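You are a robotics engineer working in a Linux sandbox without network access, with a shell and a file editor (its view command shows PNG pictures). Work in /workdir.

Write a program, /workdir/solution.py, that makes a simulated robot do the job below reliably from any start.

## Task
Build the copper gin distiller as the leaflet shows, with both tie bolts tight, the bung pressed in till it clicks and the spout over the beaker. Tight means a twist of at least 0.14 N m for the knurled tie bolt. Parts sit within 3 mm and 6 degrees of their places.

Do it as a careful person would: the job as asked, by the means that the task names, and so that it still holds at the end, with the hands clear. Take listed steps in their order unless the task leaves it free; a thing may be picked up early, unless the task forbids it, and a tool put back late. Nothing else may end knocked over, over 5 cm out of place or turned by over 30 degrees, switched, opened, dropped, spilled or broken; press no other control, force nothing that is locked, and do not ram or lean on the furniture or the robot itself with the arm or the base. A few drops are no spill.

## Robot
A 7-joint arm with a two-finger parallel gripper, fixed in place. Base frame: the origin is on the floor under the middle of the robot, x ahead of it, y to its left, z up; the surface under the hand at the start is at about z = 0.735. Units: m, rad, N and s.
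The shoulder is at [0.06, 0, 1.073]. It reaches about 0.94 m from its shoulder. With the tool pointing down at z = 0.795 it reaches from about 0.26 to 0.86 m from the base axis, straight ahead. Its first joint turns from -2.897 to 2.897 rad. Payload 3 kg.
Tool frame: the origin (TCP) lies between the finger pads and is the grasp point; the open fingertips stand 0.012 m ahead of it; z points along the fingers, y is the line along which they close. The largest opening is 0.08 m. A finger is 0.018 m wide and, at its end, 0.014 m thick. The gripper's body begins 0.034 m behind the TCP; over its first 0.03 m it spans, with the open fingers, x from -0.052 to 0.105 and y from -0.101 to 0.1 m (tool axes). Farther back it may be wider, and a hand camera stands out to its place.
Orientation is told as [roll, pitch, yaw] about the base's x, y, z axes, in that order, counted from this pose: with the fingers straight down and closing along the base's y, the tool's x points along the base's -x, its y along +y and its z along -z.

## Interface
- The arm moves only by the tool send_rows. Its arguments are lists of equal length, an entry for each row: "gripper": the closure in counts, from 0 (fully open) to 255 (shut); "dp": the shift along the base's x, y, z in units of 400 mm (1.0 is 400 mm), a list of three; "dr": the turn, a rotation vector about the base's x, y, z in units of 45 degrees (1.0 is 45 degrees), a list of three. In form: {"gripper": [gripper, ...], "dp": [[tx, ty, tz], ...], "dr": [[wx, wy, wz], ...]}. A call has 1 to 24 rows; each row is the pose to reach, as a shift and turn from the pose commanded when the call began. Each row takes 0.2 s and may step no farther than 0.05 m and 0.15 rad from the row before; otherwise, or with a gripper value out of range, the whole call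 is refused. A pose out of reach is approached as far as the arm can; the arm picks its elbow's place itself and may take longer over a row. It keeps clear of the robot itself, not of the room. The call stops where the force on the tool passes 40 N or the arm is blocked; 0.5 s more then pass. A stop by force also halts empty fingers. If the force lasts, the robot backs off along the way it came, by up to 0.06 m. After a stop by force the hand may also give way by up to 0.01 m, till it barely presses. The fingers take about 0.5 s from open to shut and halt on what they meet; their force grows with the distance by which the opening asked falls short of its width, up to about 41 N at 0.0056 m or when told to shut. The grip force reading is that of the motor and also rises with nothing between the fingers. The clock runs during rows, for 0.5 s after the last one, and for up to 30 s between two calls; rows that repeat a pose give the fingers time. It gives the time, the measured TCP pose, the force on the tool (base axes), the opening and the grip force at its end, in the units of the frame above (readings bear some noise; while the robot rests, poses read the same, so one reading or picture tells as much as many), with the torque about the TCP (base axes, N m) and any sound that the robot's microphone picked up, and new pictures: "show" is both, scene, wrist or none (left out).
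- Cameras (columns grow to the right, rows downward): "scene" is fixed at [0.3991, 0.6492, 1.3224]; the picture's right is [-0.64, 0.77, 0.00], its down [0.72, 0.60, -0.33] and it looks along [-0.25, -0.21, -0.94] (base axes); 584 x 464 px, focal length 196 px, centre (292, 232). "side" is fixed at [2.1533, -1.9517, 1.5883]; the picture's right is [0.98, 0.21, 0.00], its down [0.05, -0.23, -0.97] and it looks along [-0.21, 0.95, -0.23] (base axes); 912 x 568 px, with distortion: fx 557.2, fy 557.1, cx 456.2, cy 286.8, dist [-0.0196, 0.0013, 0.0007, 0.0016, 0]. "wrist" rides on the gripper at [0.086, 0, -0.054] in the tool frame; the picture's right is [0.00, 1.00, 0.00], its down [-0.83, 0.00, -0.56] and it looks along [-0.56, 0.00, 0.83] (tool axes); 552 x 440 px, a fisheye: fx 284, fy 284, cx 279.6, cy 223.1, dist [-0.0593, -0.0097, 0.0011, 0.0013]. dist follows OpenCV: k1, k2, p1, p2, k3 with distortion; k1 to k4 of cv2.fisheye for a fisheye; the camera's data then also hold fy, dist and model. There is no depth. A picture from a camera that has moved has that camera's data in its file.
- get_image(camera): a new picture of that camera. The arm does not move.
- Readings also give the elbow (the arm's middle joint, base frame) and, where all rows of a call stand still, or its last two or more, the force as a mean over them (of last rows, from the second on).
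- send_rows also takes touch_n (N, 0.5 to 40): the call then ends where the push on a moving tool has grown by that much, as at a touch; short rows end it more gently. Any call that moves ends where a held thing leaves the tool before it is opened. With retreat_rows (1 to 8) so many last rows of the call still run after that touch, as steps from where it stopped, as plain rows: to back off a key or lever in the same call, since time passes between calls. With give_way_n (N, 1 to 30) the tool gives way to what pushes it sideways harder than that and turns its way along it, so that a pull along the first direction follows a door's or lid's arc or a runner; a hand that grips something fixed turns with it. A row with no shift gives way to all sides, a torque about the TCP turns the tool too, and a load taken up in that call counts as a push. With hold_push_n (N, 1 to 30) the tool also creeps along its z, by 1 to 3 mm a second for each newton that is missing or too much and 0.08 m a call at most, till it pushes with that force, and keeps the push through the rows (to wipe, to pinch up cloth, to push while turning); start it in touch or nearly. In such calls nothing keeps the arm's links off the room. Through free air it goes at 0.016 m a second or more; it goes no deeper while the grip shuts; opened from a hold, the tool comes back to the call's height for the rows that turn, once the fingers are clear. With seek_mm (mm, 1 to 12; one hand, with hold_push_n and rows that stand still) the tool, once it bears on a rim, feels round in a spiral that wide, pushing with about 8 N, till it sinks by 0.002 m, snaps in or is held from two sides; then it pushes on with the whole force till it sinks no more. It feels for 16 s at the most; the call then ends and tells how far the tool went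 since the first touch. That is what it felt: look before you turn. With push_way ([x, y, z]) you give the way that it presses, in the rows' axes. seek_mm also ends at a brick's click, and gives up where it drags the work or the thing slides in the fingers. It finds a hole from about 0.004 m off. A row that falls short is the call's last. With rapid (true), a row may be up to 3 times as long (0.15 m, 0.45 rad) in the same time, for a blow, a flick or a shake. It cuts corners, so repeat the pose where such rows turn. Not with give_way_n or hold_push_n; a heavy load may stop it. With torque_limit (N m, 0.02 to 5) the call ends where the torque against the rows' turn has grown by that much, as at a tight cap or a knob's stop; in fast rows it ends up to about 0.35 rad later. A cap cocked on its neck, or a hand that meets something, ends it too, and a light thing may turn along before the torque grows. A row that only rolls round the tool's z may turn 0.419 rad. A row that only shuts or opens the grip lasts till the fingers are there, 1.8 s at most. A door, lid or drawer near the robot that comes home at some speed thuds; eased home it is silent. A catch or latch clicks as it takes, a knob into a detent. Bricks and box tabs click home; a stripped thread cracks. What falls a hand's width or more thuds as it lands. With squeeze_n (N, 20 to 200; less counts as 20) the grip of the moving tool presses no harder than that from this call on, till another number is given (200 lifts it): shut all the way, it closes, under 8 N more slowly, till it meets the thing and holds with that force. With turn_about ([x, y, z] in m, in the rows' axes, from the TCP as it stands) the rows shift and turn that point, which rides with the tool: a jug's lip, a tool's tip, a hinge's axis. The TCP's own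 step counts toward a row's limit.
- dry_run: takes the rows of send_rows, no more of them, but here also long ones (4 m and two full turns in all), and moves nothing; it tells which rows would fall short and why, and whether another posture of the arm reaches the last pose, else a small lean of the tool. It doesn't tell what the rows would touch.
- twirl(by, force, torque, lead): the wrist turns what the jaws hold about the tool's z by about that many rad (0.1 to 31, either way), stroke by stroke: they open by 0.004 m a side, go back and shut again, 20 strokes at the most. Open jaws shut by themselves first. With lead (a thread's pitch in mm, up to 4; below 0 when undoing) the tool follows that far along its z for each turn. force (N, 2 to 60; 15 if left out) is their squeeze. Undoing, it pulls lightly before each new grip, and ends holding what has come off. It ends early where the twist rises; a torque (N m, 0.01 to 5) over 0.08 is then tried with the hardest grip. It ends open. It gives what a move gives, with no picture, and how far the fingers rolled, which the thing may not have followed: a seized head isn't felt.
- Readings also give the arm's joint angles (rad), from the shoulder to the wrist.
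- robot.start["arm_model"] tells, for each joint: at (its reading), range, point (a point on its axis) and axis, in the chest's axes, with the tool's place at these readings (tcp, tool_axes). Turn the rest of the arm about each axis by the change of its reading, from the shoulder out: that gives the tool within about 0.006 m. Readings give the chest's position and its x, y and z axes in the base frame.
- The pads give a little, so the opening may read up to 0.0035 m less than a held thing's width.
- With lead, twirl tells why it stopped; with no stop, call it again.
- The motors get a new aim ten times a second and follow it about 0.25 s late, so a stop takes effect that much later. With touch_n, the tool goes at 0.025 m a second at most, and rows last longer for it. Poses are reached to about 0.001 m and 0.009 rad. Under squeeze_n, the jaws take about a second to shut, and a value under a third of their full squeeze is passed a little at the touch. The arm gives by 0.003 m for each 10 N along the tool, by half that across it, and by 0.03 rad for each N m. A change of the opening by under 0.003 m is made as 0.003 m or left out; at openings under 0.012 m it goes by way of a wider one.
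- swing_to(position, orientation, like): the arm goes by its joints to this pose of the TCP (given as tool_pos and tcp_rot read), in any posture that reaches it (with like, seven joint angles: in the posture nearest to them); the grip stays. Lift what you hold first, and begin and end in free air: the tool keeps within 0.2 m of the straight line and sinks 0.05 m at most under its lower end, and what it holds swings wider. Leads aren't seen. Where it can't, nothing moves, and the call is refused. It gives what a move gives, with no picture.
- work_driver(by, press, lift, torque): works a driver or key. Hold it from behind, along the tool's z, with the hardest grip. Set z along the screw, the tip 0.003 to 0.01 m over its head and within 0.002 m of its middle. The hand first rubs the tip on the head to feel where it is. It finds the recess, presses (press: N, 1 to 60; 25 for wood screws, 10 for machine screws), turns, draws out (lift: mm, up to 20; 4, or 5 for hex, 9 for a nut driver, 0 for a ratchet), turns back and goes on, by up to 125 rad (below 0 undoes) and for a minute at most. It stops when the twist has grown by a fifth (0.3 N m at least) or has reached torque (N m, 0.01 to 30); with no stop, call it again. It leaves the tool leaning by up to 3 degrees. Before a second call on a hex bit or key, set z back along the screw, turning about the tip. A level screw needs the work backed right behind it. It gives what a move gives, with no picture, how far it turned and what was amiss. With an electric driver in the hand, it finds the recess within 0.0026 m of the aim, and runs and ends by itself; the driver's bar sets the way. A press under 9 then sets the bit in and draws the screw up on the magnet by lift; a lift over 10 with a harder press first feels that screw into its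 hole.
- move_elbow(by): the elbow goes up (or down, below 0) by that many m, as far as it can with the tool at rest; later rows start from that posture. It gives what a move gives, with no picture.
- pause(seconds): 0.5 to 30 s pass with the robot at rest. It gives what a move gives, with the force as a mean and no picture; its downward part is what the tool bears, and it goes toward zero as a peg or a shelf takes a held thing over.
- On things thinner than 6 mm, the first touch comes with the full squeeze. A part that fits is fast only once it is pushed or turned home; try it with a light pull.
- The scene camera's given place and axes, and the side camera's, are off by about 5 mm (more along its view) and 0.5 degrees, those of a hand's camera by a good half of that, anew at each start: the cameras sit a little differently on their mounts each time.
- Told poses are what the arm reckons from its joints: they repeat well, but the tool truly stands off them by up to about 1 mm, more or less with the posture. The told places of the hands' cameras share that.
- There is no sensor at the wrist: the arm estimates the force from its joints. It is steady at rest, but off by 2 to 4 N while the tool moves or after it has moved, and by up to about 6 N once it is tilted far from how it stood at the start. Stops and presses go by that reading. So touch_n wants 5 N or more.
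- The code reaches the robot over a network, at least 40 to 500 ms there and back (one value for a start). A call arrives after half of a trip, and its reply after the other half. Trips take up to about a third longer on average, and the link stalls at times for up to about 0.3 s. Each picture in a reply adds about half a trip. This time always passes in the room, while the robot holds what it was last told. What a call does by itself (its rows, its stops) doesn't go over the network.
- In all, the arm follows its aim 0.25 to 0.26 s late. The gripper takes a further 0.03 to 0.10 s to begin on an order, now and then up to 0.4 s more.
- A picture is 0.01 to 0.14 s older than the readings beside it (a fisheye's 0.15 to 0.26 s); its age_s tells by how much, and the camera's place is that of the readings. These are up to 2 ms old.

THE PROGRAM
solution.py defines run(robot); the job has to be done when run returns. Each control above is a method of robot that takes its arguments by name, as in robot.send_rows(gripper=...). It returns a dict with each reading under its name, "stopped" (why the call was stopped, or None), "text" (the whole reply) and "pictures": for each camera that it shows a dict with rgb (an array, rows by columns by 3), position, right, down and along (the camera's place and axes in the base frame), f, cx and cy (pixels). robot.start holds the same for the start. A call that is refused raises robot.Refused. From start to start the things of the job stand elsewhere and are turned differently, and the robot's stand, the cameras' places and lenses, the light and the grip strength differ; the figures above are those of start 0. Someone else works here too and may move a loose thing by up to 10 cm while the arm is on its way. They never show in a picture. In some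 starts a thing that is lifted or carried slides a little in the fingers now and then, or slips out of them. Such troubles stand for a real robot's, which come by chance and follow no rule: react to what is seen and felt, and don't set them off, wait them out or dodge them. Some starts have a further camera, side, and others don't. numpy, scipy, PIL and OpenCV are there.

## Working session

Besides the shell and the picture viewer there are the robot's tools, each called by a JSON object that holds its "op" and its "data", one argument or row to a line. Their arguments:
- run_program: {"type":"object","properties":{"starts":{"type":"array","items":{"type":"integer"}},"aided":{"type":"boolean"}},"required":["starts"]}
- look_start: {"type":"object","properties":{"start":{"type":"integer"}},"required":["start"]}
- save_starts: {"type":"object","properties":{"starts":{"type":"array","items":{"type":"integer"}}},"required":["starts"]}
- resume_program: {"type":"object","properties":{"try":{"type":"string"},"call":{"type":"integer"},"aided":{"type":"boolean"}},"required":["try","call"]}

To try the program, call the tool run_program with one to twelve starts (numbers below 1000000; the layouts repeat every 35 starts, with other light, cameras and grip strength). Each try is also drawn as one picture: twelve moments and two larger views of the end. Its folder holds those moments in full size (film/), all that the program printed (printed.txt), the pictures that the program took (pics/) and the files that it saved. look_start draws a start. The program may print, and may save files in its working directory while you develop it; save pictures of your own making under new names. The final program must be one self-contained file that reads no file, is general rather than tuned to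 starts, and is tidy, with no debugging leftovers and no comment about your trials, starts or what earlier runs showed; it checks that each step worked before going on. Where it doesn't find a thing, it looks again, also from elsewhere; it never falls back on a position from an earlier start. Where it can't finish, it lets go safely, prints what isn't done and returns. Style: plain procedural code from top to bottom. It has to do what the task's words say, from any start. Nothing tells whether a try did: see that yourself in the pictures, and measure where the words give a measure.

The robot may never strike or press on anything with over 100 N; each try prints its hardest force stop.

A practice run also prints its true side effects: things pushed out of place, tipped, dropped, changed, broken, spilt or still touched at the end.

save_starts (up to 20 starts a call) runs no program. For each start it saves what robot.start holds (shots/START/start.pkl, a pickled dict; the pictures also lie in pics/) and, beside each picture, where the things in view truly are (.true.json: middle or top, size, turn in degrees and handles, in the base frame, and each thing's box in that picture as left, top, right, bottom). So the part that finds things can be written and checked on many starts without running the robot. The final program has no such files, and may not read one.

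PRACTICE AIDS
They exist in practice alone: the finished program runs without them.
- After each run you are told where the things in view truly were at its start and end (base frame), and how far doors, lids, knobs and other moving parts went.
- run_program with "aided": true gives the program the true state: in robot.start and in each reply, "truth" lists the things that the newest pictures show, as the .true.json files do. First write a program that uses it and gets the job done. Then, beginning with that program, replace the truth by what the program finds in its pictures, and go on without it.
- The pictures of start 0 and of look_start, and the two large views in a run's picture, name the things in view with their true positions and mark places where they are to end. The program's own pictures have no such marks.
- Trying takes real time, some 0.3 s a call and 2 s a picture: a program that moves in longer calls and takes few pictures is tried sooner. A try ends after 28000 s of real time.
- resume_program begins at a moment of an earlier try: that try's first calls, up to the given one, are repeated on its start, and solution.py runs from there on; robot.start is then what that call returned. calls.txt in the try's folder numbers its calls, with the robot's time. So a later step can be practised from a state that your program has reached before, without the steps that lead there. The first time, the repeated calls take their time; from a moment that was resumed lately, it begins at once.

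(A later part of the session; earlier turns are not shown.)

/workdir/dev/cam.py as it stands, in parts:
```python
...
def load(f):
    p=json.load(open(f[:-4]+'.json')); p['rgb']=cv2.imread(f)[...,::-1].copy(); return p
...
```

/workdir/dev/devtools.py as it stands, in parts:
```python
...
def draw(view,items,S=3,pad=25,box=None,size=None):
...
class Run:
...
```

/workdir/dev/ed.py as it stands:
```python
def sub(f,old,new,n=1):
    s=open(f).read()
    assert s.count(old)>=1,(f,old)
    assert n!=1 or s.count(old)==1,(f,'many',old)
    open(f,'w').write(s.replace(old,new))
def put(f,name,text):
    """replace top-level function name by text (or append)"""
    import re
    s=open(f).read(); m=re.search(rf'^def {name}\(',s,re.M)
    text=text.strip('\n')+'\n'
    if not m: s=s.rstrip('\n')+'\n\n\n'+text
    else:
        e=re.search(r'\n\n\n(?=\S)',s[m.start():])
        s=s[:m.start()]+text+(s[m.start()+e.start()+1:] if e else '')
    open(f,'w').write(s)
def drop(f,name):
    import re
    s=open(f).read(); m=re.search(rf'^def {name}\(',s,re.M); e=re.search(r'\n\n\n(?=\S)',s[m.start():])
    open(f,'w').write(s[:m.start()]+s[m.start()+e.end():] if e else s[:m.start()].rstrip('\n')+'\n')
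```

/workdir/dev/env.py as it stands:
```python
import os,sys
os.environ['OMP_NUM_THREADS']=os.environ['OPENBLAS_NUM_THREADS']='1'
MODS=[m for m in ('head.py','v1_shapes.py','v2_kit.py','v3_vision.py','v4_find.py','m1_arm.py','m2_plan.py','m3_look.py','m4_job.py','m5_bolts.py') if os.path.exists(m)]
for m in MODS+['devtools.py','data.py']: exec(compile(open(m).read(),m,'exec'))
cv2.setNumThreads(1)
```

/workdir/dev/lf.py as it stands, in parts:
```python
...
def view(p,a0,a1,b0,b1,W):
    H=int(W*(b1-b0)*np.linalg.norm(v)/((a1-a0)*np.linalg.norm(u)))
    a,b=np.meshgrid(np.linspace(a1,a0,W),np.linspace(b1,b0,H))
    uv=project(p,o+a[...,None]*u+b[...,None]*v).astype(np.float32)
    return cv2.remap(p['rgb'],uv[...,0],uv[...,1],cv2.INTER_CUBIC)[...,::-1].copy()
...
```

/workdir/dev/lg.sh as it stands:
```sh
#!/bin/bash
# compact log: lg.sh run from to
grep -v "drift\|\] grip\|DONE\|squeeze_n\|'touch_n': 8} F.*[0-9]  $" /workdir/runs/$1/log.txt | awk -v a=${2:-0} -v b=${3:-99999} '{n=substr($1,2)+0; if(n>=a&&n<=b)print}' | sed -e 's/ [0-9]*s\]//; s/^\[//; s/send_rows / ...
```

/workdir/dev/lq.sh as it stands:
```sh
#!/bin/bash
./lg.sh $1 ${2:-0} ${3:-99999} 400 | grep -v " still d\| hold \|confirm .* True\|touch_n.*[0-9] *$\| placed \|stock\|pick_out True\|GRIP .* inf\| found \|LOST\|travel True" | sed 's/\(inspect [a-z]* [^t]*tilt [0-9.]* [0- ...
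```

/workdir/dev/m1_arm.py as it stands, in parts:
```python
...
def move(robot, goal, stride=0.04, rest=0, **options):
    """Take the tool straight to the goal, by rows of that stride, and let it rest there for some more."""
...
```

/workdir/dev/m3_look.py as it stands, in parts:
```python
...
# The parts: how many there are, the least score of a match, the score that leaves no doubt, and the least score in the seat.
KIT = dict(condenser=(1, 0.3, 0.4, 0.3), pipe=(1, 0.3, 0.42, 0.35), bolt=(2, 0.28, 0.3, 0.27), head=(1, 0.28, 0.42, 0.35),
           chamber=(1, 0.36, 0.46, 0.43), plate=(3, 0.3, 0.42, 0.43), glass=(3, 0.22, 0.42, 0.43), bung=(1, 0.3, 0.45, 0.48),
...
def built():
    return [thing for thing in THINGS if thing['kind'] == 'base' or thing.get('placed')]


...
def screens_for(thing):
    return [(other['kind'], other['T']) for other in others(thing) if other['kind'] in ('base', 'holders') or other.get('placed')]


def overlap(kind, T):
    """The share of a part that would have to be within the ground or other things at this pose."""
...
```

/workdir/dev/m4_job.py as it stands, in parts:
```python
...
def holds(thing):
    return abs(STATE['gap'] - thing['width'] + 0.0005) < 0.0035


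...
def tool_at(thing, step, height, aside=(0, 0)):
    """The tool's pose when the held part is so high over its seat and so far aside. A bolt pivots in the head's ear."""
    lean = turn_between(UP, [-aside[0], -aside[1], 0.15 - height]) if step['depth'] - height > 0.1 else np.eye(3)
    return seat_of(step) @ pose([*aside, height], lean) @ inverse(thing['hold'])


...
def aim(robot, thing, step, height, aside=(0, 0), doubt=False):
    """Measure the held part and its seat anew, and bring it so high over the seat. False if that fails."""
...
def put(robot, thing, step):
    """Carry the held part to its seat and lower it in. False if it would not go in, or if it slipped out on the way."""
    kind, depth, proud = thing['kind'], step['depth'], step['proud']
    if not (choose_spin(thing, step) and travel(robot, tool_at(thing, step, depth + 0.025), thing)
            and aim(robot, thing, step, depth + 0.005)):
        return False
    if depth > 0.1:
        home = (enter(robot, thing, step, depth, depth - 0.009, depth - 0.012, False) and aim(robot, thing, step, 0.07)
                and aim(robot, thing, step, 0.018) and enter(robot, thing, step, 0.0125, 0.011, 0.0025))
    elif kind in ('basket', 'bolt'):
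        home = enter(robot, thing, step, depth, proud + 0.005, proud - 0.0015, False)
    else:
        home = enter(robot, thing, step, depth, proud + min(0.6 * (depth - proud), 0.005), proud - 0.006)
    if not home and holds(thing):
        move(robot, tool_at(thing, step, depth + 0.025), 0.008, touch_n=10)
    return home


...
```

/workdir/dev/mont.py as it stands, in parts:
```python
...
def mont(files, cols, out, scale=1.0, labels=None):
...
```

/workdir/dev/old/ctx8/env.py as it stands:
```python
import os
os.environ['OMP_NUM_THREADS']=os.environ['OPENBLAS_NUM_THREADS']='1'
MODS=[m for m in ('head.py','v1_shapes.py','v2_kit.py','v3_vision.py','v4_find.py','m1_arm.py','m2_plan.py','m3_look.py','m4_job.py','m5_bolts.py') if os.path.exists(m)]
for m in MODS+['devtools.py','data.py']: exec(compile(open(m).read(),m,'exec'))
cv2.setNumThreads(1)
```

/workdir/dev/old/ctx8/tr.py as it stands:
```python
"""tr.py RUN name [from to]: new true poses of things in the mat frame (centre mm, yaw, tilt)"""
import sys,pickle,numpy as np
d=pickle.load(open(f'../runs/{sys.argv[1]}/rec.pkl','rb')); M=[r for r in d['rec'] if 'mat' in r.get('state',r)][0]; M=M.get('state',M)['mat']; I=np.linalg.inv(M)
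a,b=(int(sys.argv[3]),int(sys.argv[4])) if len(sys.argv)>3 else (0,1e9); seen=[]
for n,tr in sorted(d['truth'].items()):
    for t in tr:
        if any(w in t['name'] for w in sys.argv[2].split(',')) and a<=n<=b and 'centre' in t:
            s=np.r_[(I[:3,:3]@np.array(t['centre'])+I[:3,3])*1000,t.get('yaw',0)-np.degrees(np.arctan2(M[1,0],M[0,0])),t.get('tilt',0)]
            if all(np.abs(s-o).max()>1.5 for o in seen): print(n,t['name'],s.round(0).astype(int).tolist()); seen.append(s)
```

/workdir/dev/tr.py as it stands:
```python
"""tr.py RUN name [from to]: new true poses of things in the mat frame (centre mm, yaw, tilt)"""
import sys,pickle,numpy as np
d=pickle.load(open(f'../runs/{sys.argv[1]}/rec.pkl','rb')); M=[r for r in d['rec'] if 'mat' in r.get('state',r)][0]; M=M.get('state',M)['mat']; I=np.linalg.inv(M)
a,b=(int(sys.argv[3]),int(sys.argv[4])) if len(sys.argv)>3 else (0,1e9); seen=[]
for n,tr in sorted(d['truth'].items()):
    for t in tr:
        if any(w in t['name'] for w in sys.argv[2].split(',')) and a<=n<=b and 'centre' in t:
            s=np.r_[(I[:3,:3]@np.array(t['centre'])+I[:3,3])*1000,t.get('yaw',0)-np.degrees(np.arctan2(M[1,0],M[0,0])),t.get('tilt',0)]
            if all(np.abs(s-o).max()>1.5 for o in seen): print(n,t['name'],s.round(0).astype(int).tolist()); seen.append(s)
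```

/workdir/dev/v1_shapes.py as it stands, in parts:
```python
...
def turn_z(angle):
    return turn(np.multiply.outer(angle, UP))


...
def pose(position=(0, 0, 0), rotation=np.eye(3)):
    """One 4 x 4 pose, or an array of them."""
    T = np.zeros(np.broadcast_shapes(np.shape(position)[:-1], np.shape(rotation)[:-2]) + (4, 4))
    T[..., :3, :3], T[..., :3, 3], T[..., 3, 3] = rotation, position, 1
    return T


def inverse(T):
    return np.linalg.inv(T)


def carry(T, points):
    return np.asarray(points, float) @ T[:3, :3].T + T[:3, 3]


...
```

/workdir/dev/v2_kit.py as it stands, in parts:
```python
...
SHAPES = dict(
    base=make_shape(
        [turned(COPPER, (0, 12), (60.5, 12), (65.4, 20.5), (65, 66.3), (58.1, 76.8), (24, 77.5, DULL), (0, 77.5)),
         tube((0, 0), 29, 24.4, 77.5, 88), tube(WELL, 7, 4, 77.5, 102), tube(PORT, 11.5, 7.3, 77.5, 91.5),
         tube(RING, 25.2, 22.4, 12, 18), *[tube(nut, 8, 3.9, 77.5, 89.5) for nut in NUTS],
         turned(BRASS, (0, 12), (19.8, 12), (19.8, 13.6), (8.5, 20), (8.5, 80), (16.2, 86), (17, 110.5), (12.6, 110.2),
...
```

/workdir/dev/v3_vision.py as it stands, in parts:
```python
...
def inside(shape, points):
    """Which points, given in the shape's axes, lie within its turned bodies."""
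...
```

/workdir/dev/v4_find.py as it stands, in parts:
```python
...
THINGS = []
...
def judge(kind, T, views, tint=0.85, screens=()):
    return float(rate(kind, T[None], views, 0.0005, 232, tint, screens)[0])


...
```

{"op": "run_program", "data": {
  "starts": [24,25,26,27,28,29],
  "aided": true
}}

```text
start 24: the program ran to its end; ended at 2356 s after 928 calls; force stops 0; side effects: none; picture: runs/027_start24/film.png
truly, at the start (base frame, m): bubble plate middle [0.528, 0.325, 0.761], turned 66.0 degrees; bubble cap middle [0.508, 0.415, 0.752], turned -90.0 degrees; sight glass middle [0.513, 0.565, 0.758], turned -137.0 degrees; bubble plate middle [0.254, 0.332, 0.756], turned 53.0 degrees; bubble cap middle [0.418, 0.437, 0.752], turned 54.0 degrees; sight glass middle [0.409, 0.523, 0.758], turned -141.0 degrees; bubble plate middle [0.283, 0.178, 0.756], turned -144.0 degrees; bubble cap middle [0.328, 0.415, 0.752], turned -90.0 degrees; sight glass middle [0.328, 0.495, 0.758], turned -90.0 degrees; botanical chamber middle [0.533, -0.059, 0.764], turned -173.0 degrees; botanical basket middle [0.266, -0.043, 0.757], turned 69.0 degrees; distiller head middle [0.421, -0.148, 0.766], turned -5.0 degrees; condenser middle [0.488, -0.335, 0.822], turned 94.0 degrees; swan neck pipe middle [0.348, -0.115, 0.773], turned -90.0 degrees; dial thermometer middle [0.497, -0.128, 0.762], turned 45.0 degrees; receiving beaker middle [0.275, 0.063, 0.771], turned 133.0 degrees
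truly, at the end (base frame, m): bubble plate middle [0.474, 0.192, 0.906], turned -6.0 degrees; bubble cap middle [0.473, 0.192, 0.849], turned -130.0 degrees; sight glass middle [0.473, 0.192, 0.917], turned -162.0 degrees; bubble plate middle [0.473, 0.191, 0.84], turned -22.0 degrees; bubble cap middle [0.473, 0.193, 0.882], turned 4.0 degrees; sight glass middle [0.473, 0.192, 0.851], turned -115.0 degrees; bubble plate middle [0.474, 0.192, 0.873], turned -154.0 degrees; bubble cap middle [0.473, 0.193, 0.915], turned -145.0 degrees; sight glass middle [0.473, 0.192, 0.884], turned -120.0 degrees; botanical chamber middle [0.473, 0.191, 0.947], turned -117.0 degrees; botanical basket middle [0.472, 0.192, 0.947], turned 134.0 degrees; distiller head middle [0.473, 0.191, 0.985], turned 90.0 degrees; condenser middle [0.462, 0.066, 0.92], turned -90.0 degrees; swan neck pipe middle [0.473, 0.128, 1.022], turned -90.0 degrees; dial thermometer middle [0.446, 0.231, 0.84], turned 130.0 degrees; receiving beaker middle [0.421, 0.066, 0.785], turned 4.0 degrees
The still is built.

start 25: the program ran to its end; ended at 2587 s after 979 calls; force stops 0; side effects: none; picture: runs/027_start25/film.png
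truly, at the start (base frame, m): bubble plate middle [0.205, 0.693, 0.761], turned -154.0 degrees; bubble cap middle [0.03, 0.808, 0.752], turned 27.0 degrees; sight glass middle [0.115, 0.815, 0.758], turned -45.0 degrees; bubble plate middle [0.03, 0.511, 0.756], turned -101.0 degrees; bubble cap middle [0.103, 0.619, 0.752], turned 168.0 degrees; sight glass middle [0.071, 0.709, 0.758], turned 43.0 degrees; bubble plate middle [0.212, 0.445, 0.756], turned -177.0 degrees; bubble cap middle [0.045, 0.631, 0.752], turned -45.0 degrees; sight glass middle [-0.012, 0.688, 0.758], turned -45.0 degrees; botanical chamber middle [0.607, 0.443, 0.755], turned -32.0 degrees; botanical basket middle [0.43, 0.373, 0.757], turned -45.0 degrees; distiller head middle [0.54, 0.348, 0.766], turned -45.0 degrees; condenser middle [0.647, 0.233, 0.831], turned 48.0 degrees; swan neck pipe middle [0.434, 0.271, 0.773], turned -45.0 degrees; dial thermometer middle [0.353, 0.192, 0.762], turned -142.0 degrees; receiving beaker middle [0.327, 0.271, 0.771], turned -45.0 degrees
truly, at the end (base frame, m): sight glass middle [0.305, 0.576, 0.917], turned -64.0 degrees; bubble plate middle [0.306, 0.576, 0.873], turned -172.0 degrees; sight glass middle [0.306, 0.576, 0.851], turned 98.0 degrees; bubble plate middle [0.307, 0.575, 0.84], turned 159.0 degrees; sight glass middle [0.305, 0.576, 0.884], turned -30.0 degrees; botanical chamber middle [0.305, 0.576, 0.947], turned 5.0 degrees; botanical basket middle [0.303, 0.576, 0.947], turned -60.0 degrees; distiller head middle [0.306, 0.576, 0.985], turned -44.0 degrees; condenser middle [0.388, 0.481, 0.92], turned -44.0 degrees; swan neck pipe middle [0.351, 0.532, 1.022], turned -44.0 degrees; dial thermometer middle [0.259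, 0.585, 0.84], turned -102.0 degrees; receiving beaker middle [0.358, 0.451, 0.785], turned 100.0 degrees; knurled tie bolt middle [0.339, 0.609, 0.907], turned -112.0 degrees; knurled tie bolt middle [0.274, 0.543, 0.907], turned 38.0 degrees; filler bung middle [0.297, 0.623, 0.836], turned -74.0 degrees; distiller boiler middle [0.34, 0.543, 0.8], turned -44.0 degrees
The still is built.

start 26: the program ran to its end; ended at 2437 s after 954 calls; force stops 0; side effects: none; picture: runs/027_start26/film.png
truly, at the start (base frame, m): bubble plate middle [0.673, 0.262, 0.752], turned 96.0 degrees; bubble cap middle [0.561, 0.527, 0.752], turned 149.0 degrees; sight glass middle [0.614, 0.379, 0.758], turned -105.0 degrees; bubble plate middle [0.365, 0.204, 0.756], turned -91.0 degrees; bubble cap middle [0.382, 0.5, 0.752], turned -119.0 degrees; sight glass middle [0.518, 0.445, 0.758], turned -90.0 degrees; bubble plate middle [0.378, -0.009, 0.756], turned -142.0 degrees; bubble cap middle [0.428, 0.365, 0.752], turned -90.0 degrees; sight glass middle [0.428, 0.445, 0.758], turned -90.0 degrees; botanical chamber middle [0.65, -0.109, 0.764], turned -2.0 degrees; botanical basket middle [0.518, -0.09, 0.757], turned -90.0 degrees; distiller head middle [0.608, -0.392, 0.757], turned -97.0 degrees; condenser middle [0.451, -0.276, 0.831], turned 95.0 degrees; swan neck pipe middle [0.448, -0.165, 0.773], turned -90.0 degrees; dial thermometer middle [0.435, -0.337, 0.762], turned -103.0 degrees; receiving beaker middle [0.373, -0.09, 0.771], turned -90.0 degrees
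truly, at the end (base frame, m): bubble plate middle [0.573, 0.142, 0.873], turned 113.0 degrees; sight glass middle [0.573, 0.142, 0.851], turned 134.0 degrees; bubble plate middle [0.573, 0.142, 0.84], turned -141.0 degrees; bubble cap middle [0.573, 0.143, 0.882], turned -169.0 degrees; sight glass middle [0.574, 0.142, 0.884], turned -115.0 degrees; bubble plate middle [0.574, 0.142, 0.906], turned -128.0 degrees; bubble cap middle [0.574, 0.143, 0.915], turned -116.0 degrees; sight glass middle [0.573, 0.142, 0.917], turned -115.0 degrees; botanical chamber middle [0.573, 0.142, 0.947], turned 53.0 degrees; botanical basket middle [0.571, 0.142, 0.947], turned -153.0 degrees; distiller head middle [0.573, 0.142, 0.985], turned -90.0 degrees; condenser middle [0.562, 0.017, 0.92], turned -92.0 degrees; swan neck pipe middle [0.573, 0.079, 1.022], turned -89.0 degrees; dial thermometer middle [0.546, 0.181, 0.84], turned 7.0 degrees; receiving beaker middle [0.521, 0.017, 0.785], turned 110.0 degrees; knurled tie bolt middle [0.619, 0.141, 0.906], turned -4.0 degrees
The still is built.

start 27: the program ran to its end; ended at 2387 s after 837 calls; force stops 0; side effects: none; picture: runs/027_start27/film.png
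truly, at the start (base frame, m): bubble plate middle [0.578, 0.354, 0.76], turned 13.0 degrees; bubble cap middle [0.482, 0.406, 0.752], turned -7.0 degrees; sight glass middle [0.306, 0.518, 0.758], turned -6.0 degrees; bubble plate middle [0.468, 0.335, 0.763], turned -90.0 degrees; bubble cap middle [0.417, 0.424, 0.752], turned -174.0 degrees; sight glass middle [0.478, 0.522, 0.758], turned 38.0 degrees; bubble plate middle [0.3, 0.164, 0.756], turned -87.0 degrees; bubble cap middle [0.378, 0.415, 0.752], turned -90.0 degrees; sight glass middle [0.378, 0.495, 0.758], turned -90.0 degrees; botanical chamber middle [0.584, -0.046, 0.764], turned -106.0 degrees; botanical basket middle [0.36, 0.061, 0.757], turned 77.0 degrees; distiller head middle [0.476, -0.17, 0.766], turned 95.0 degrees; condenser middle [0.456, -0.332, 0.822], turned -30.0 degrees; swan neck pipe middle [0.398, -0.115, 0.773], turned -90.0 degrees; dial thermometer middle [0.285, -0.233, 0.762], turned 19.0 degrees; receiving beaker middle [0.318, -0.005, 0.771], turned -164.0 degrees
truly, at the end (base frame, m): bubble plate middle [0.523, 0.191, 0.873], turned -12.0 degrees; sight glass middle [0.523, 0.191, 0.917], turned -86.0 degrees; bubble plate middle [0.523, 0.191, 0.84], turned -76.0 degrees; sight glass middle [0.523, 0.191, 0.851], turned -96.0 degrees; bubble plate middle [0.523, 0.191, 0.906], turned -90.0 degrees; sight glass middle [0.523, 0.191, 0.884], turned -65.0 degrees; botanical chamber middle [0.522, 0.191, 0.947], turned -81.0 degrees; botanical basket middle [0.522, 0.193, 0.947], turned 47.0 degrees; distiller head middle [0.523, 0.191, 0.985], turned 90.0 degrees; condenser middle [0.511, 0.066, 0.92], turned -90.0 degrees; swan neck pipe middle [0.523, 0.128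, 1.022], turned -90.0 degrees; dial thermometer middle [0.495, 0.231, 0.84], turned 85.0 degrees; receiving beaker middle [0.471, 0.067, 0.785], turned 25.0 degrees; knurled tie bolt middle [0.569, 0.191, 0.906], turned -31.0 degrees; knurled tie bolt middle [0.477, 0.191, 0.906], turned 168.0 degrees; filler bung middle [0.549, 0.231, 0.836], turned 86.0 degrees
The still is built.

start 28: the program did not end by itself; ended at 1013 s after 494 calls; force stops 0; side effects: gin bolt1 is still touched; picture: runs/027_start28/film.png
truly, at the start (base frame, m): bubble plate middle [0.608, 0.285, 0.763], turned -90.0 degrees; bubble cap middle [0.607, 0.539, 0.748], turned 83.0 degrees; sight glass middle [0.615, 0.459, 0.758], turned 0.0 degrees; bubble plate middle [0.405, 0.012, 0.756], turned -168.0 degrees; bubble cap middle [0.369, 0.497, 0.752], turned -80.0 degrees; sight glass middle [0.522, 0.477, 0.758], turned 145.0 degrees; bubble plate middle [0.321, 0.148, 0.754], turned -80.0 degrees; bubble cap middle [0.428, 0.365, 0.752], turned -90.0 degrees; sight glass middle [0.428, 0.445, 0.758], turned -90.0 degrees; botanical chamber middle [0.558, -0.116, 0.764], turned -93.0 degrees; botanical basket middle [0.422, 0.133, 0.757], turned -133.0 degrees; distiller head middle [0.378, -0.291, 0.766], turned 178.0 degrees; condenser middle [0.54, -0.214, 0.831], turned 131.0 degrees; swan neck pipe middle [0.448, -0.165, 0.773], turned -90.0 degrees; dial thermometer middle [0.492, -0.384, 0.753], turned 43.0 degrees; receiving beaker middle [0.39, -0.079, 0.771], turned 114.0 degrees
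truly, at the end (base frame, m): bubble plate middle [0.573, 0.14, 0.84], turned -140.0 degrees; bubble cap middle [0.574, 0.14, 0.915], turned 168.0 degrees; sight glass middle [0.573, 0.141, 0.851], turned -40.0 degrees; bubble plate middle [0.574, 0.141, 0.873], turned -143.0 degrees; bubble cap middle [0.573, 0.14, 0.849], turned -136.0 degrees; sight glass middle [0.573, 0.14, 0.884], turned 75.0 degrees; bubble plate middle [0.573, 0.14, 0.906], turned -81.0 degrees; bubble cap middle [0.573, 0.141, 0.882], turned -115.0 degrees; sight glass middle [0.573, 0.14, 0.917], turned -111.0 degrees; botanical chamber middle [0.573, 0.14, 0.947], turned -58.0 degrees; botanical basket middle [0.573, 0.14, 0.947], turned -148.0 degrees; distiller head middle [0.573, 0.14, 0.985], turned -91.0 degrees; condenser middle [0.54, -0.214, 0.831], turned 131.0 degrees; swan neck pipe middle [0.448, -0.165, 0.773], turned -90.0 degrees; dial thermometer middle [0.546, 0.18, 0.84], turned 48.0 degrees; receiving beaker middle [0.521, 0.015, 0.785], turned -86.0 degrees

start 29: the program ran to its end; ended at 2453 s after 942 calls; force stops 0; side effects: none; picture: runs/027_start29/film.png
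truly, at the start (base frame, m): bubble plate middle [0.294, 0.718, 0.754], turned -78.0 degrees; bubble cap middle [-0.034, 0.617, 0.752], turned -16.0 degrees; sight glass middle [0.151, 0.78, 0.758], turned -45.0 degrees; bubble plate middle [0.13, 0.547, 0.763], turned -96.0 degrees; bubble cap middle [0.145, 0.684, 0.752], turned -61.0 degrees; sight glass middle [0.04, 0.759, 0.758], turned -45.0 degrees; bubble plate middle [0.051, 0.466, 0.752], turned 158.0 degrees; bubble cap middle [0.08, 0.596, 0.752], turned -45.0 degrees; sight glass middle [0.023, 0.653, 0.758], turned -45.0 degrees; botanical chamber middle [0.523, 0.385, 0.764], turned 8.0 degrees; botanical basket middle [0.319, 0.383, 0.757], turned 134.0 degrees; distiller head middle [0.575, 0.313, 0.766], turned -45.0 degrees; condenser middle [0.5, 0.08, 0.831], turned 99.0 degrees; swan neck pipe middle [0.469, 0.235, 0.773], turned -45.0 degrees; dial thermometer middle [0.619, 0.107, 0.753], turned -21.0 degrees; receiving beaker middle [0.238, 0.359, 0.771], turned -27.0 degrees
truly, at the end (base frame, m): bubble plate middle [0.34, 0.541, 0.906], turned -59.0 degrees; bubble cap middle [0.339, 0.541, 0.882], turned -76.0 degrees; sight glass middle [0.34, 0.541, 0.851], turned -21.0 degrees; bubble plate middle [0.34, 0.541, 0.84], turned -142.0 degrees; bubble cap middle [0.339, 0.542, 0.849], turned -47.0 degrees; sight glass middle [0.34, 0.541, 0.917], turned -41.0 degrees; bubble plate middle [0.34, 0.541, 0.873], turned 157.0 degrees; bubble cap middle [0.339, 0.541, 0.915], turned -65.0 degrees; sight glass middle [0.34, 0.541, 0.884], turned -31.0 degrees; botanical chamber middle [0.34, 0.541, 0.947], turned 17.0 degrees; botanical basket middle [0.338, 0.541, 0.947], turned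 138.0 degrees; distiller head middle [0.34, 0.54, 0.985], turned -45.0 degrees; condenser middle [0.419, 0.443, 0.92], turned -45.0 degrees; swan neck pipe middle [0.384, 0.496, 1.022], turned -45.0 degrees; dial thermometer middle [0.293, 0.55, 0.84], turned 29.0 degrees; receiving beaker middle [0.391, 0.414, 0.785], turned 134.0 degrees
The still is built.
```

```bash
cd /workdir/dev; ls -la ../runs/027_start28 | cut -c24-; cat ../runs/027_start28/printed.txt; tail -4 ../runs/027_start28/log.txt | cut -c1-200; tail -3 ../runs/027_start28/calls.txt; dmesg 2>/dev/null | tail -3; cat /sys/fs/cgroup/memory.events /sys/fs/cgroup/memory.peak 2>/dev/null; free -m; ps aux --sort=-rss | head -5 | cut -c1-160
```

```text
nt    4096 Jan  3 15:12 .
nt    4096 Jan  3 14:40 ..
nt   10697 Jan  1  1970 calls.txt
nt    4096 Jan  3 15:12 film
nt 1421163 Jan  1  1970 film.png
nt   22257 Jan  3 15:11 log.txt
nt   12288 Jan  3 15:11 pics
nt       0 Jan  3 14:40 printed.txt
nt   98561 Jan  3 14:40 solution.py
[490 1007s]    send_rows {'touch_n': 8} F [0.5, -0.3, 1.9] M [0.12, 0.24, 0.03] gap 0.0329   
[491 1007s] confirm bolt True 0.57 d [0.0, 0.0, 0.1] [460.1, 49.8, -1.4] tilt 1.4
[492 1009s]    send_rows {'touch_n': 8} F [0.3, -0.6, 0.8] M [0.16, 0.24, -0.05] gap 0.0329   
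[493 1011s]    send_rows {'squeeze_n': 30} F [0.5, -0.7, 0.9] M [0.15, 0.25, -0.05] gap 0.0216   
492 1009.3 s send_rows
493 1010.7 s send_rows
494 1013.0 s send_rows
               total        used        free      shared  buff/cache   available
Mem:            3984         242        3830          13          71        3742
Swap:              0           0           0
USER       PID %CPU %MEM    VSZ   RSS TTY      STAT START   TIME COMMAND
root         1  0.3  0.3  65760 13436 ?        S<Ll 05:31   3:12 /process_api --firecracker-init --addr 0.0.0.0:2024 --max-ws-buffer-size 32768 --block-local-co
agent     7393  0.0  0.1   7112  4236 ?        R    19:53   0:00 ps aux --sort=-rss
agent     7395  0.0  0.0   7696  3388 ?        S    19:53   0:00 cut -c1-160
```

```bash
cd /workdir/dev; for s in 24 25 26 27 28 29; do echo "== $s"; ./lq.sh 027_start$s | grep -v " short .* True\| knob \|twirl\|bolt short 0.1[34]\|basket short\|start" | sed 's/\(tighten\|run down\)\(.*\) \[.*/\1\2;/' | tr '\n' ' ' | cut -c1-900; echo; done
```

```text
== 24
85 inspect plate 0.542 [-137.0,51.9,6.6] tilt 17.2 0.5386 160 bung -0.0002 snap 572 run down 0.0015; 655 run down 0.0012; 682 tighten 0.0014 0.0006 True; 709 tighten 0.0012 0.0005 True; 736 tighten 0.0004 0.0003 True; 763 tighten 0.0006 0.0004 True; 786 NOT SEATED 798 NOT SEATED 827 inspect condenser 0.3466 [125.1,0.9,89.1] tilt 0.3 0.1137 827 pick_out False 224s 855 pick_out False 1227s 884 pick_out False 851s 884 NOT SEATED 928 END cpu 2842.705461671 

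== 25
85 inspect plate 0.5796 [-154.0,14.1,5.4] tilt 14.7 0.5745 102 PUSHED 0.6025 [1.4,0.5,-0.8] tilt 0.0 159 bung -0.0006 snap 238 {} F [1.1,0.0,-2.8] gap 0.0 stopped in row 2: the held thing left the tool 238 travel False 0.7s 266 inspect plate 0.5473 [-152.9,-242.0,0.7] tilt 0.7 0.547 627 run down 0.0015; 713 run down 0.0015; 741 tighten 0.0017 0.0011 True; 768 tighten 0.0017 0.0013 True; 796 tighten 0.0012 0.0011 True; 823 tighten 0.0012 0.001 True; 844 NOT SEATED 857 NOT SEATED 885 inspect condenser 0.3208 [125.2,1.1,89.9] tilt 0.5 0.1161 885 pick_out False 230s 912 pick_out False 1187s 937 pick_out False 745s 937 NOT SEATED 979 END cpu 2749.807424324 

== 26
87 inspect plate 0.725 [-122.3,96.7,-2.8] tilt 15.5 0.7217 146 confirm bung False 0.25 d [0.0,0.0,0.0] [-0.7,-145.6,0.1] tilt 0.0 149 TAKE FAILED 175 inspect bung 0.8794 [-45.5,-121.0,0.2] tilt 0.6 0.8681 200 bung -0.0007 snap 411 {} F [-0.1,-0.1,1.0] gap 0.037 stopped in row 4: the held thing left the tool 413 TAKE FAILED 440 inspect chamber 0.6857 [246.9,77.1,-0.1] tilt 0.5 0.6834 668 run down 0.0014; 747 run down 0.0018; 774 tighten 0.0015 0.0007 False; 801 tighten 0.0014 0.0003 True; 828 tighten 0.0008 0.0001 True; 855 tighten 0.0004 0.0001 True; 882 tighten 0.0003 -0.0001 True; 909 tighten 0.0001 0.0 True; 954 END cpu 602.306073246 

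== 27
87 inspect plate 0.6915 [-161.8,52.5,4.9] tilt 13.6 0.6862 167 bung -0.0006 snap 596 run down 0.0012; 685 run down 0.0012; 712 tighten 0.0013 0.0009 True; 739 tighten 0.0012 0.0008 True; 766 tighten 0.001 0.0008 True; 793 tighten 0.0009 0.0007 True; 837 END cpu 502.404780202 

== 28
88 inspect plate 0.6831 [-8.2,-248.0,-1.9] tilt 21.1 0.681 114 inspect cap 0.615 [-394.3,34.1,-2.9] tilt 34.6 0.6135 190 bung -0.0003 snap 390 {} F [1.6,-0.8,1.0] gap 0.0336 {'heard': 'thud'} stopped in row 3: the held thing left the tool 390 travel False 0.7s 420 inspect chamber 0.677 [257.1,-14.4,-0.3] tilt 0.4 0.6758 

== 29
90 inspect plate 0.6875 [-160.2,88.3,-1.2] tilt 20.8 0.673 166 bung 0.0035 snap 410 {} F [-1.3,-1.1,-0.4] gap 0.0 stopped in row 4: the held thing left the tool 412 TAKE FAILED 438 inspect head 0.5594 [325.2,5.9,-0.2] tilt 0.4 0.5585 452 {} F [-1.1,-0.3,-0.1] gap 0.0 {'heard': 'thud'} stopped in row 4: the held thing left the tool 452 travel False 0.5s 482 inspect head 0.5504 [267.7,25.3,0.4] tilt 0.1 0.5479 491 {} F [-2.0,-0.7,0.0] gap 0.0 stopped in row 4: the held thing left the tool 493 TAKE FAILED 520 inspect head 0.6066 [267.4,26.5,-0.2] tilt 0.3 0.6056 701 run down 0.0012; 785 run down 0.0013; 813 tighten 0.0013 0.0006 True; 841 tighten 0.0013 0.0006 True; 869 tighten 0.0007 0.0005 True; 896 tighten 0.0008 0.0007 True; 942 END cpu 939.016995735 
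```

```bash
cd /workdir/dev; ls -l --time-style=full-iso ../runs/027_start*/log.txt | awk '{print $7}' | cut -c1-5 | tr '\n' ' '; ./lg.sh 027_start24 770 800 | grep -v "touch_n': 8\|still d"; ./lg.sh 027_start24 884 910 | grep "placed"; ./lg.sh 027_start25 830 960 | grep "hold condenser\|condenser placed"; python tr.py 027_start24 condenser 775 930 | tr '\n' ';'; cat > tmp.py <<'E'
exec(open('env.py').read())
ims=[]
for name,cs in (('027_start24',(786,)),('027_start25',(844,))):
  r=Run(name)
  for x in [x for x in r.rec if x['tag']=='seated condenser'][:2]:
    v=r.load(x); T=built()[0]['T']@pose([.125,0,.0892])
    ims.append(draw(v,[('condenser',T)],size=340,pad=15))
mont(ims,4,'m1.png')
E
python tmp.py
```

```text
16:35 16:38 16:02 15:56 15:11 16:02 772 confirm condenser True 0.55 d [-0.0,-0.2,-0.2] [525.8,3.2,-9.5] tilt 0.0
779 hold condenser 0.48 d [1.0,-0.6,0.5] rot [-0.0,-0.3,-8.2]
781 hold condenser 0.57 d [-0.0,0.0,0.5] rot [0.0,-0.1,-0.4]
783 {'touch_n': 6} F [0.3,-0.9,-1.7] gap 0.0199 stopped in row 19
783 condenser short -0.0002 True
786 condenser placed 0.4955 [124.0,0.4,89.2] tilt 0.0 free 0.5037 [124.4,-0.0,89.0] tilt 0.2 0.0039 0.004
786 NOT SEATED
798 condenser placed 0.5789 [124.0,0.7,89.2] tilt 0.0 free 0.5896 [124.4,0.6,89.0] tilt 0.1 0.0037 0.0042
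798 NOT SEATED
884 condenser placed 0.4702 [124.4,0.8,89.2] tilt 0.0 free 0.4857 [124.7,0.6,89.1] tilt 0.2 0.0041 0.0042
904 condenser placed 0.5772 [124.7,0.3,89.2] tilt 0.0 free 0.5638 [124.8,0.7,89.1] tilt 0.2 0.0007 0.0009
837 hold condenser 0.52 d [-0.4,0.1,0.3] rot [-0.0,-0.3,-0.0]
839 hold condenser 0.52 d [-0.1,0.2,-0.3] rot [-0.1,-0.0,-0.4]
844 condenser placed 0.5425 [124.7,0.6,89.2] tilt 0.0 free 0.5406 [125.1,0.3,88.7] tilt 0.3 0.0061 0.0058
857 condenser placed 0.5591 [124.4,0.3,89.0] tilt 0.0 free 0.5701 [124.9,0.3,89.5] tilt 0.2 0.008 0.0078
937 condenser placed 0.4462 [124.9,0.8,89.2] tilt 0.0 free 0.4704 [124.9,0.5,89.5] tilt 0.1 0.0073 0.0075
950 hold condenser 0.48 d [-0.1,0.2,0.4] rot [-0.0,0.0,0.7]
952 hold condenser 0.49 d [0.1,0.1,-0.2] rot [-0.0,0.1,0.1]
957 condenser placed 0.4709 [124.4,0.1,89.2] tilt 0.0 free 0.4717 [124.8,0.7,89.1] tilt 0.3 0.0013 0.0012
775 condenser [522, 15, 224, 193, 0];776 condenser [291, 46, 228, -78, 2];777 condenser [127, -11, 223, 6, 1];778 condenser [125, -11, 223, 6, 0];780 condenser [124, -10, 203, -2, 0];782 condenser [123, -11, 200, -2, 0];783 condenser [122, -10, 177, -3, 0];892 condenser [121, -9, 177, -7, 0];893 condenser [121, -10, 208, -7, 0];894 condenser [121, -10, 238, -7, 0];895 condenser [122, -11, 223, -4, 0];898 condenser [123, -11, 203, 0, 0];900 condenser [124, -10, 200, 1, 0];901 condenser [123, -10, 177, 0, 0];924 condenser [121, -10, 178, 0, 2];
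```

View /workdir/dev/m1.png

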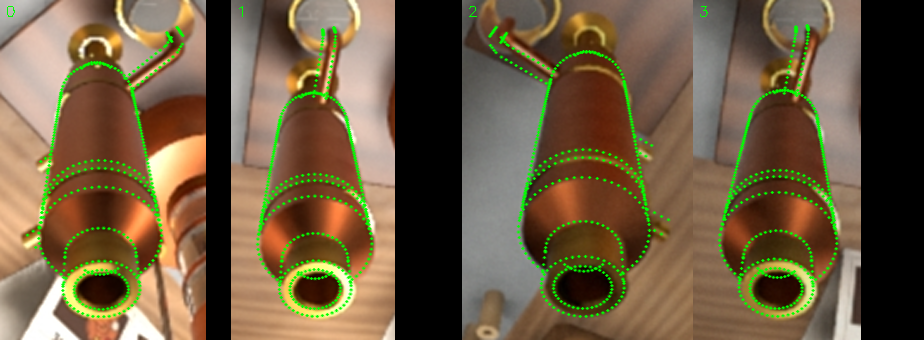

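```bash
cd /workdir/dev; python tr.py 027_start25 condenser 830 960 | tr '\n' ';'; cat > tmp.py <<'E'
exec(open('env.py').read())
r=Run('027_start25')
x=[x for x in r.rec if x['tag']=='matches' and x['kind']=='condenser' and x['count']==2][0]; r.load(x)
views=[r.view(c,g) for c,g in x['calls']]; s,T=x['found'][0]
print('\n',s,overlap('condenser',T),judge('condenser',T,views,screens=screens_for(None)),judge('condenser',T,views,0,screens_for(None)))
for o in THINGS:
    b=inverse(o['T'])@T; a=inside(SHAPES[o['kind']],carry(b,SHAPES['condenser']['hull'])).mean()
    if a: print(o['kind'],a)
ims=[]
for c in (837,839):
    v=r.load([x for x in r.rec if x['tag']=='still' and x['call']==c][0]); t=[t for t in THINGS if t['kind']=='condenser'][0]
    print([round(judge('spout',t['T']@pose(rotation=turn_z(np.radians(a))),[v],0,[('condenser',t['T'])]),2) for a in range(-10,11)])
    ims.append(draw(v,[('condenser',t['T'])],size=400,pad=25))
mont(ims,4,'m1.png')
E
python tmp.py; cat t_mem.py
```

```text
830 condenser [482, 0, 87, 93, 0];833 condenser [482, 1, 112, 93, 0];834 condenser [482, 1, 141, 93, 0];835 condenser [124, -12, 252, 2, 0];836 condenser [125, -12, 222, 1, 0];838 condenser [126, -10, 202, 1, 0];840 condenser [124, -10, 198, 1, 0];841 condenser [123, -10, 176, -6, 0];946 condenser [123, -10, 207, -7, 0];947 condenser [123, -10, 237, -7, 0];949 condenser [125, -9, 222, 0, 0];954 condenser [124, -8, 176, 1, 0];
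 0.320826031798049 0.0 0.3992248944977542 0.5759324832675802
[0.28, 0.29, 0.25, 0.27, 0.23, 0.22, 0.22, 0.33, 0.45, 0.53, 0.61, 0.62, 0.52, 0.51, 0.47, 0.42, 0.32, 0.27, 0.22, 0.22, 0.23]
[0.28, 0.29, 0.3, 0.34, 0.34, 0.35, 0.37, 0.44, 0.49, 0.55, 0.6, 0.58, 0.51, 0.45, 0.41, 0.36, 0.32, 0.27, 0.25, 0.23, 0.22]
import resource,sys
def rss(t): print(t,resource.getrusage(resource.RUSAGE_SELF).ru_maxrss//1024,'MB',round(time.process_time()),flush=True)
exec(open('env.py').read()); rss('import')
def report(*a): pass
R=Run(sys.argv[1]); st=[r for r in R.rec if r['tag']=='state'][0]; R.load(st); old=list(THINGS)
THINGS[:]=[t for t in THINGS if t['kind'] not in KIT]
views=[R.view(c) for c in R.calls if c<=st['call']]; [v.pop('raw') for v in views]; rss('views %d'%len(views))
find_base(views[:3],0.744); rss('base')
find_scenery('bin',views,[0]); rss('bin')
take_stock(views[3:]); rss('stock'); print(missing(),sum(len(s['sketches']) for s in SHAPES.values()))
for t in THINGS:
    if t['kind'] in KIT:
        o=min([u for u in old if u['kind']==t['kind']],key=lambda u:np.linalg.norm((u['T']-t['T'])[:3,3]))
        print(t['kind'][:4],'%.2f/%.2f'%(t['score'],o['score']),'%.1f'%(1e3*np.linalg.norm(middle(t['kind'],o['T'])-middle(t['kind'],t['T']))),'t%.0f'%np.degrees(np.arccos(min(1,t['T'][2,2]))),end='; ')
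```

View /workdir/dev/m1.png

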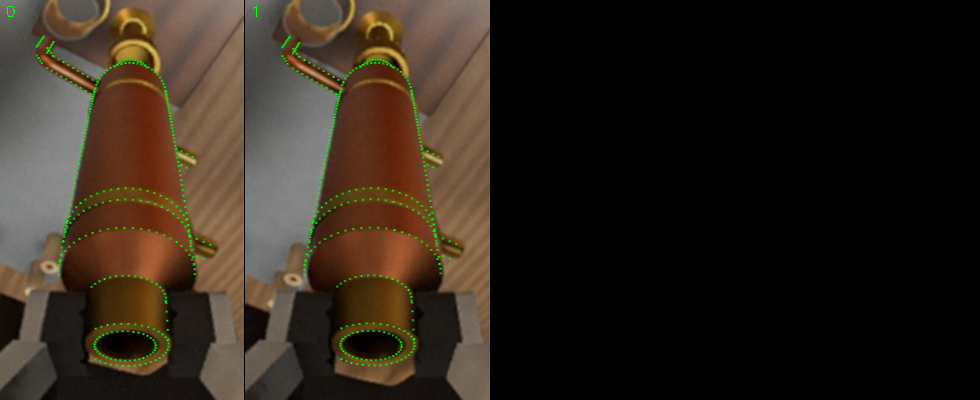

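```bash
cd /workdir/dev; cat > tmp.py <<'E'
from ed import *
sub('m4_job.py','''    if not home and holds(thing):
        move(robot, tool_at(thing, step, depth + 0.025), 0.008, touch_n=10)
''','''    if home and kind == 'condenser':
        aim(robot, thing, step, 0)
    if not home and holds(thing):
        move(robot, tool_at(thing, step, depth + 0.025), 0.008, touch_n=10)
''')
sub('m4_job.py','''"""Carry the held part to its seat and lower it in. False if it would not go in, or if it slipped out on the way."""''','''"""Carry the held part to its seat and lower it in; there, turn the condenser's spout over the beaker once more.
    False if the part would not go in, or if it slipped out on the way."""''')
sub('m3_look.py','condenser=(1, 0.3, 0.4, 0.3)','condenser=(1, 0.24, 0.3, 0.3)')
E
python tmp.py; python t_mem.py 027_start27
```

```text
import 87 MB 1
views 24 344 MB 2
base 345 MB 7
bin 345 MB 10
stock 438 MB 127
[] 9620
cond 0.50/0.50 0.0 t0; pipe 0.50/0.50 0.0 t1; bolt 0.56/0.56 0.0 t1; bolt 0.57/0.57 0.0 t1; head 0.51/0.56 0.0 t0; cham 0.54/0.54 0.0 t1; plat 0.69/0.69 0.1 t13; plat 0.64/0.46 0.3 t0; plat 0.60/0.60 0.0 t0; glas 0.59/0.56 0.1 t0; glas 0.57/0.58 0.1 t0; glas 0.54/0.53 0.0 t0; bung 0.74/0.76 0.5 t0; cap 0.55/0.47 0.3 t0; cap 0.51/0.46 0.3 t0; cap 0.47/0.43 0.2 t0; ther 0.58/0.58 0.0 t0; bask 0.60/0.60 0.0 t0; beak 0.50/0.50 0.0 t0; 
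```

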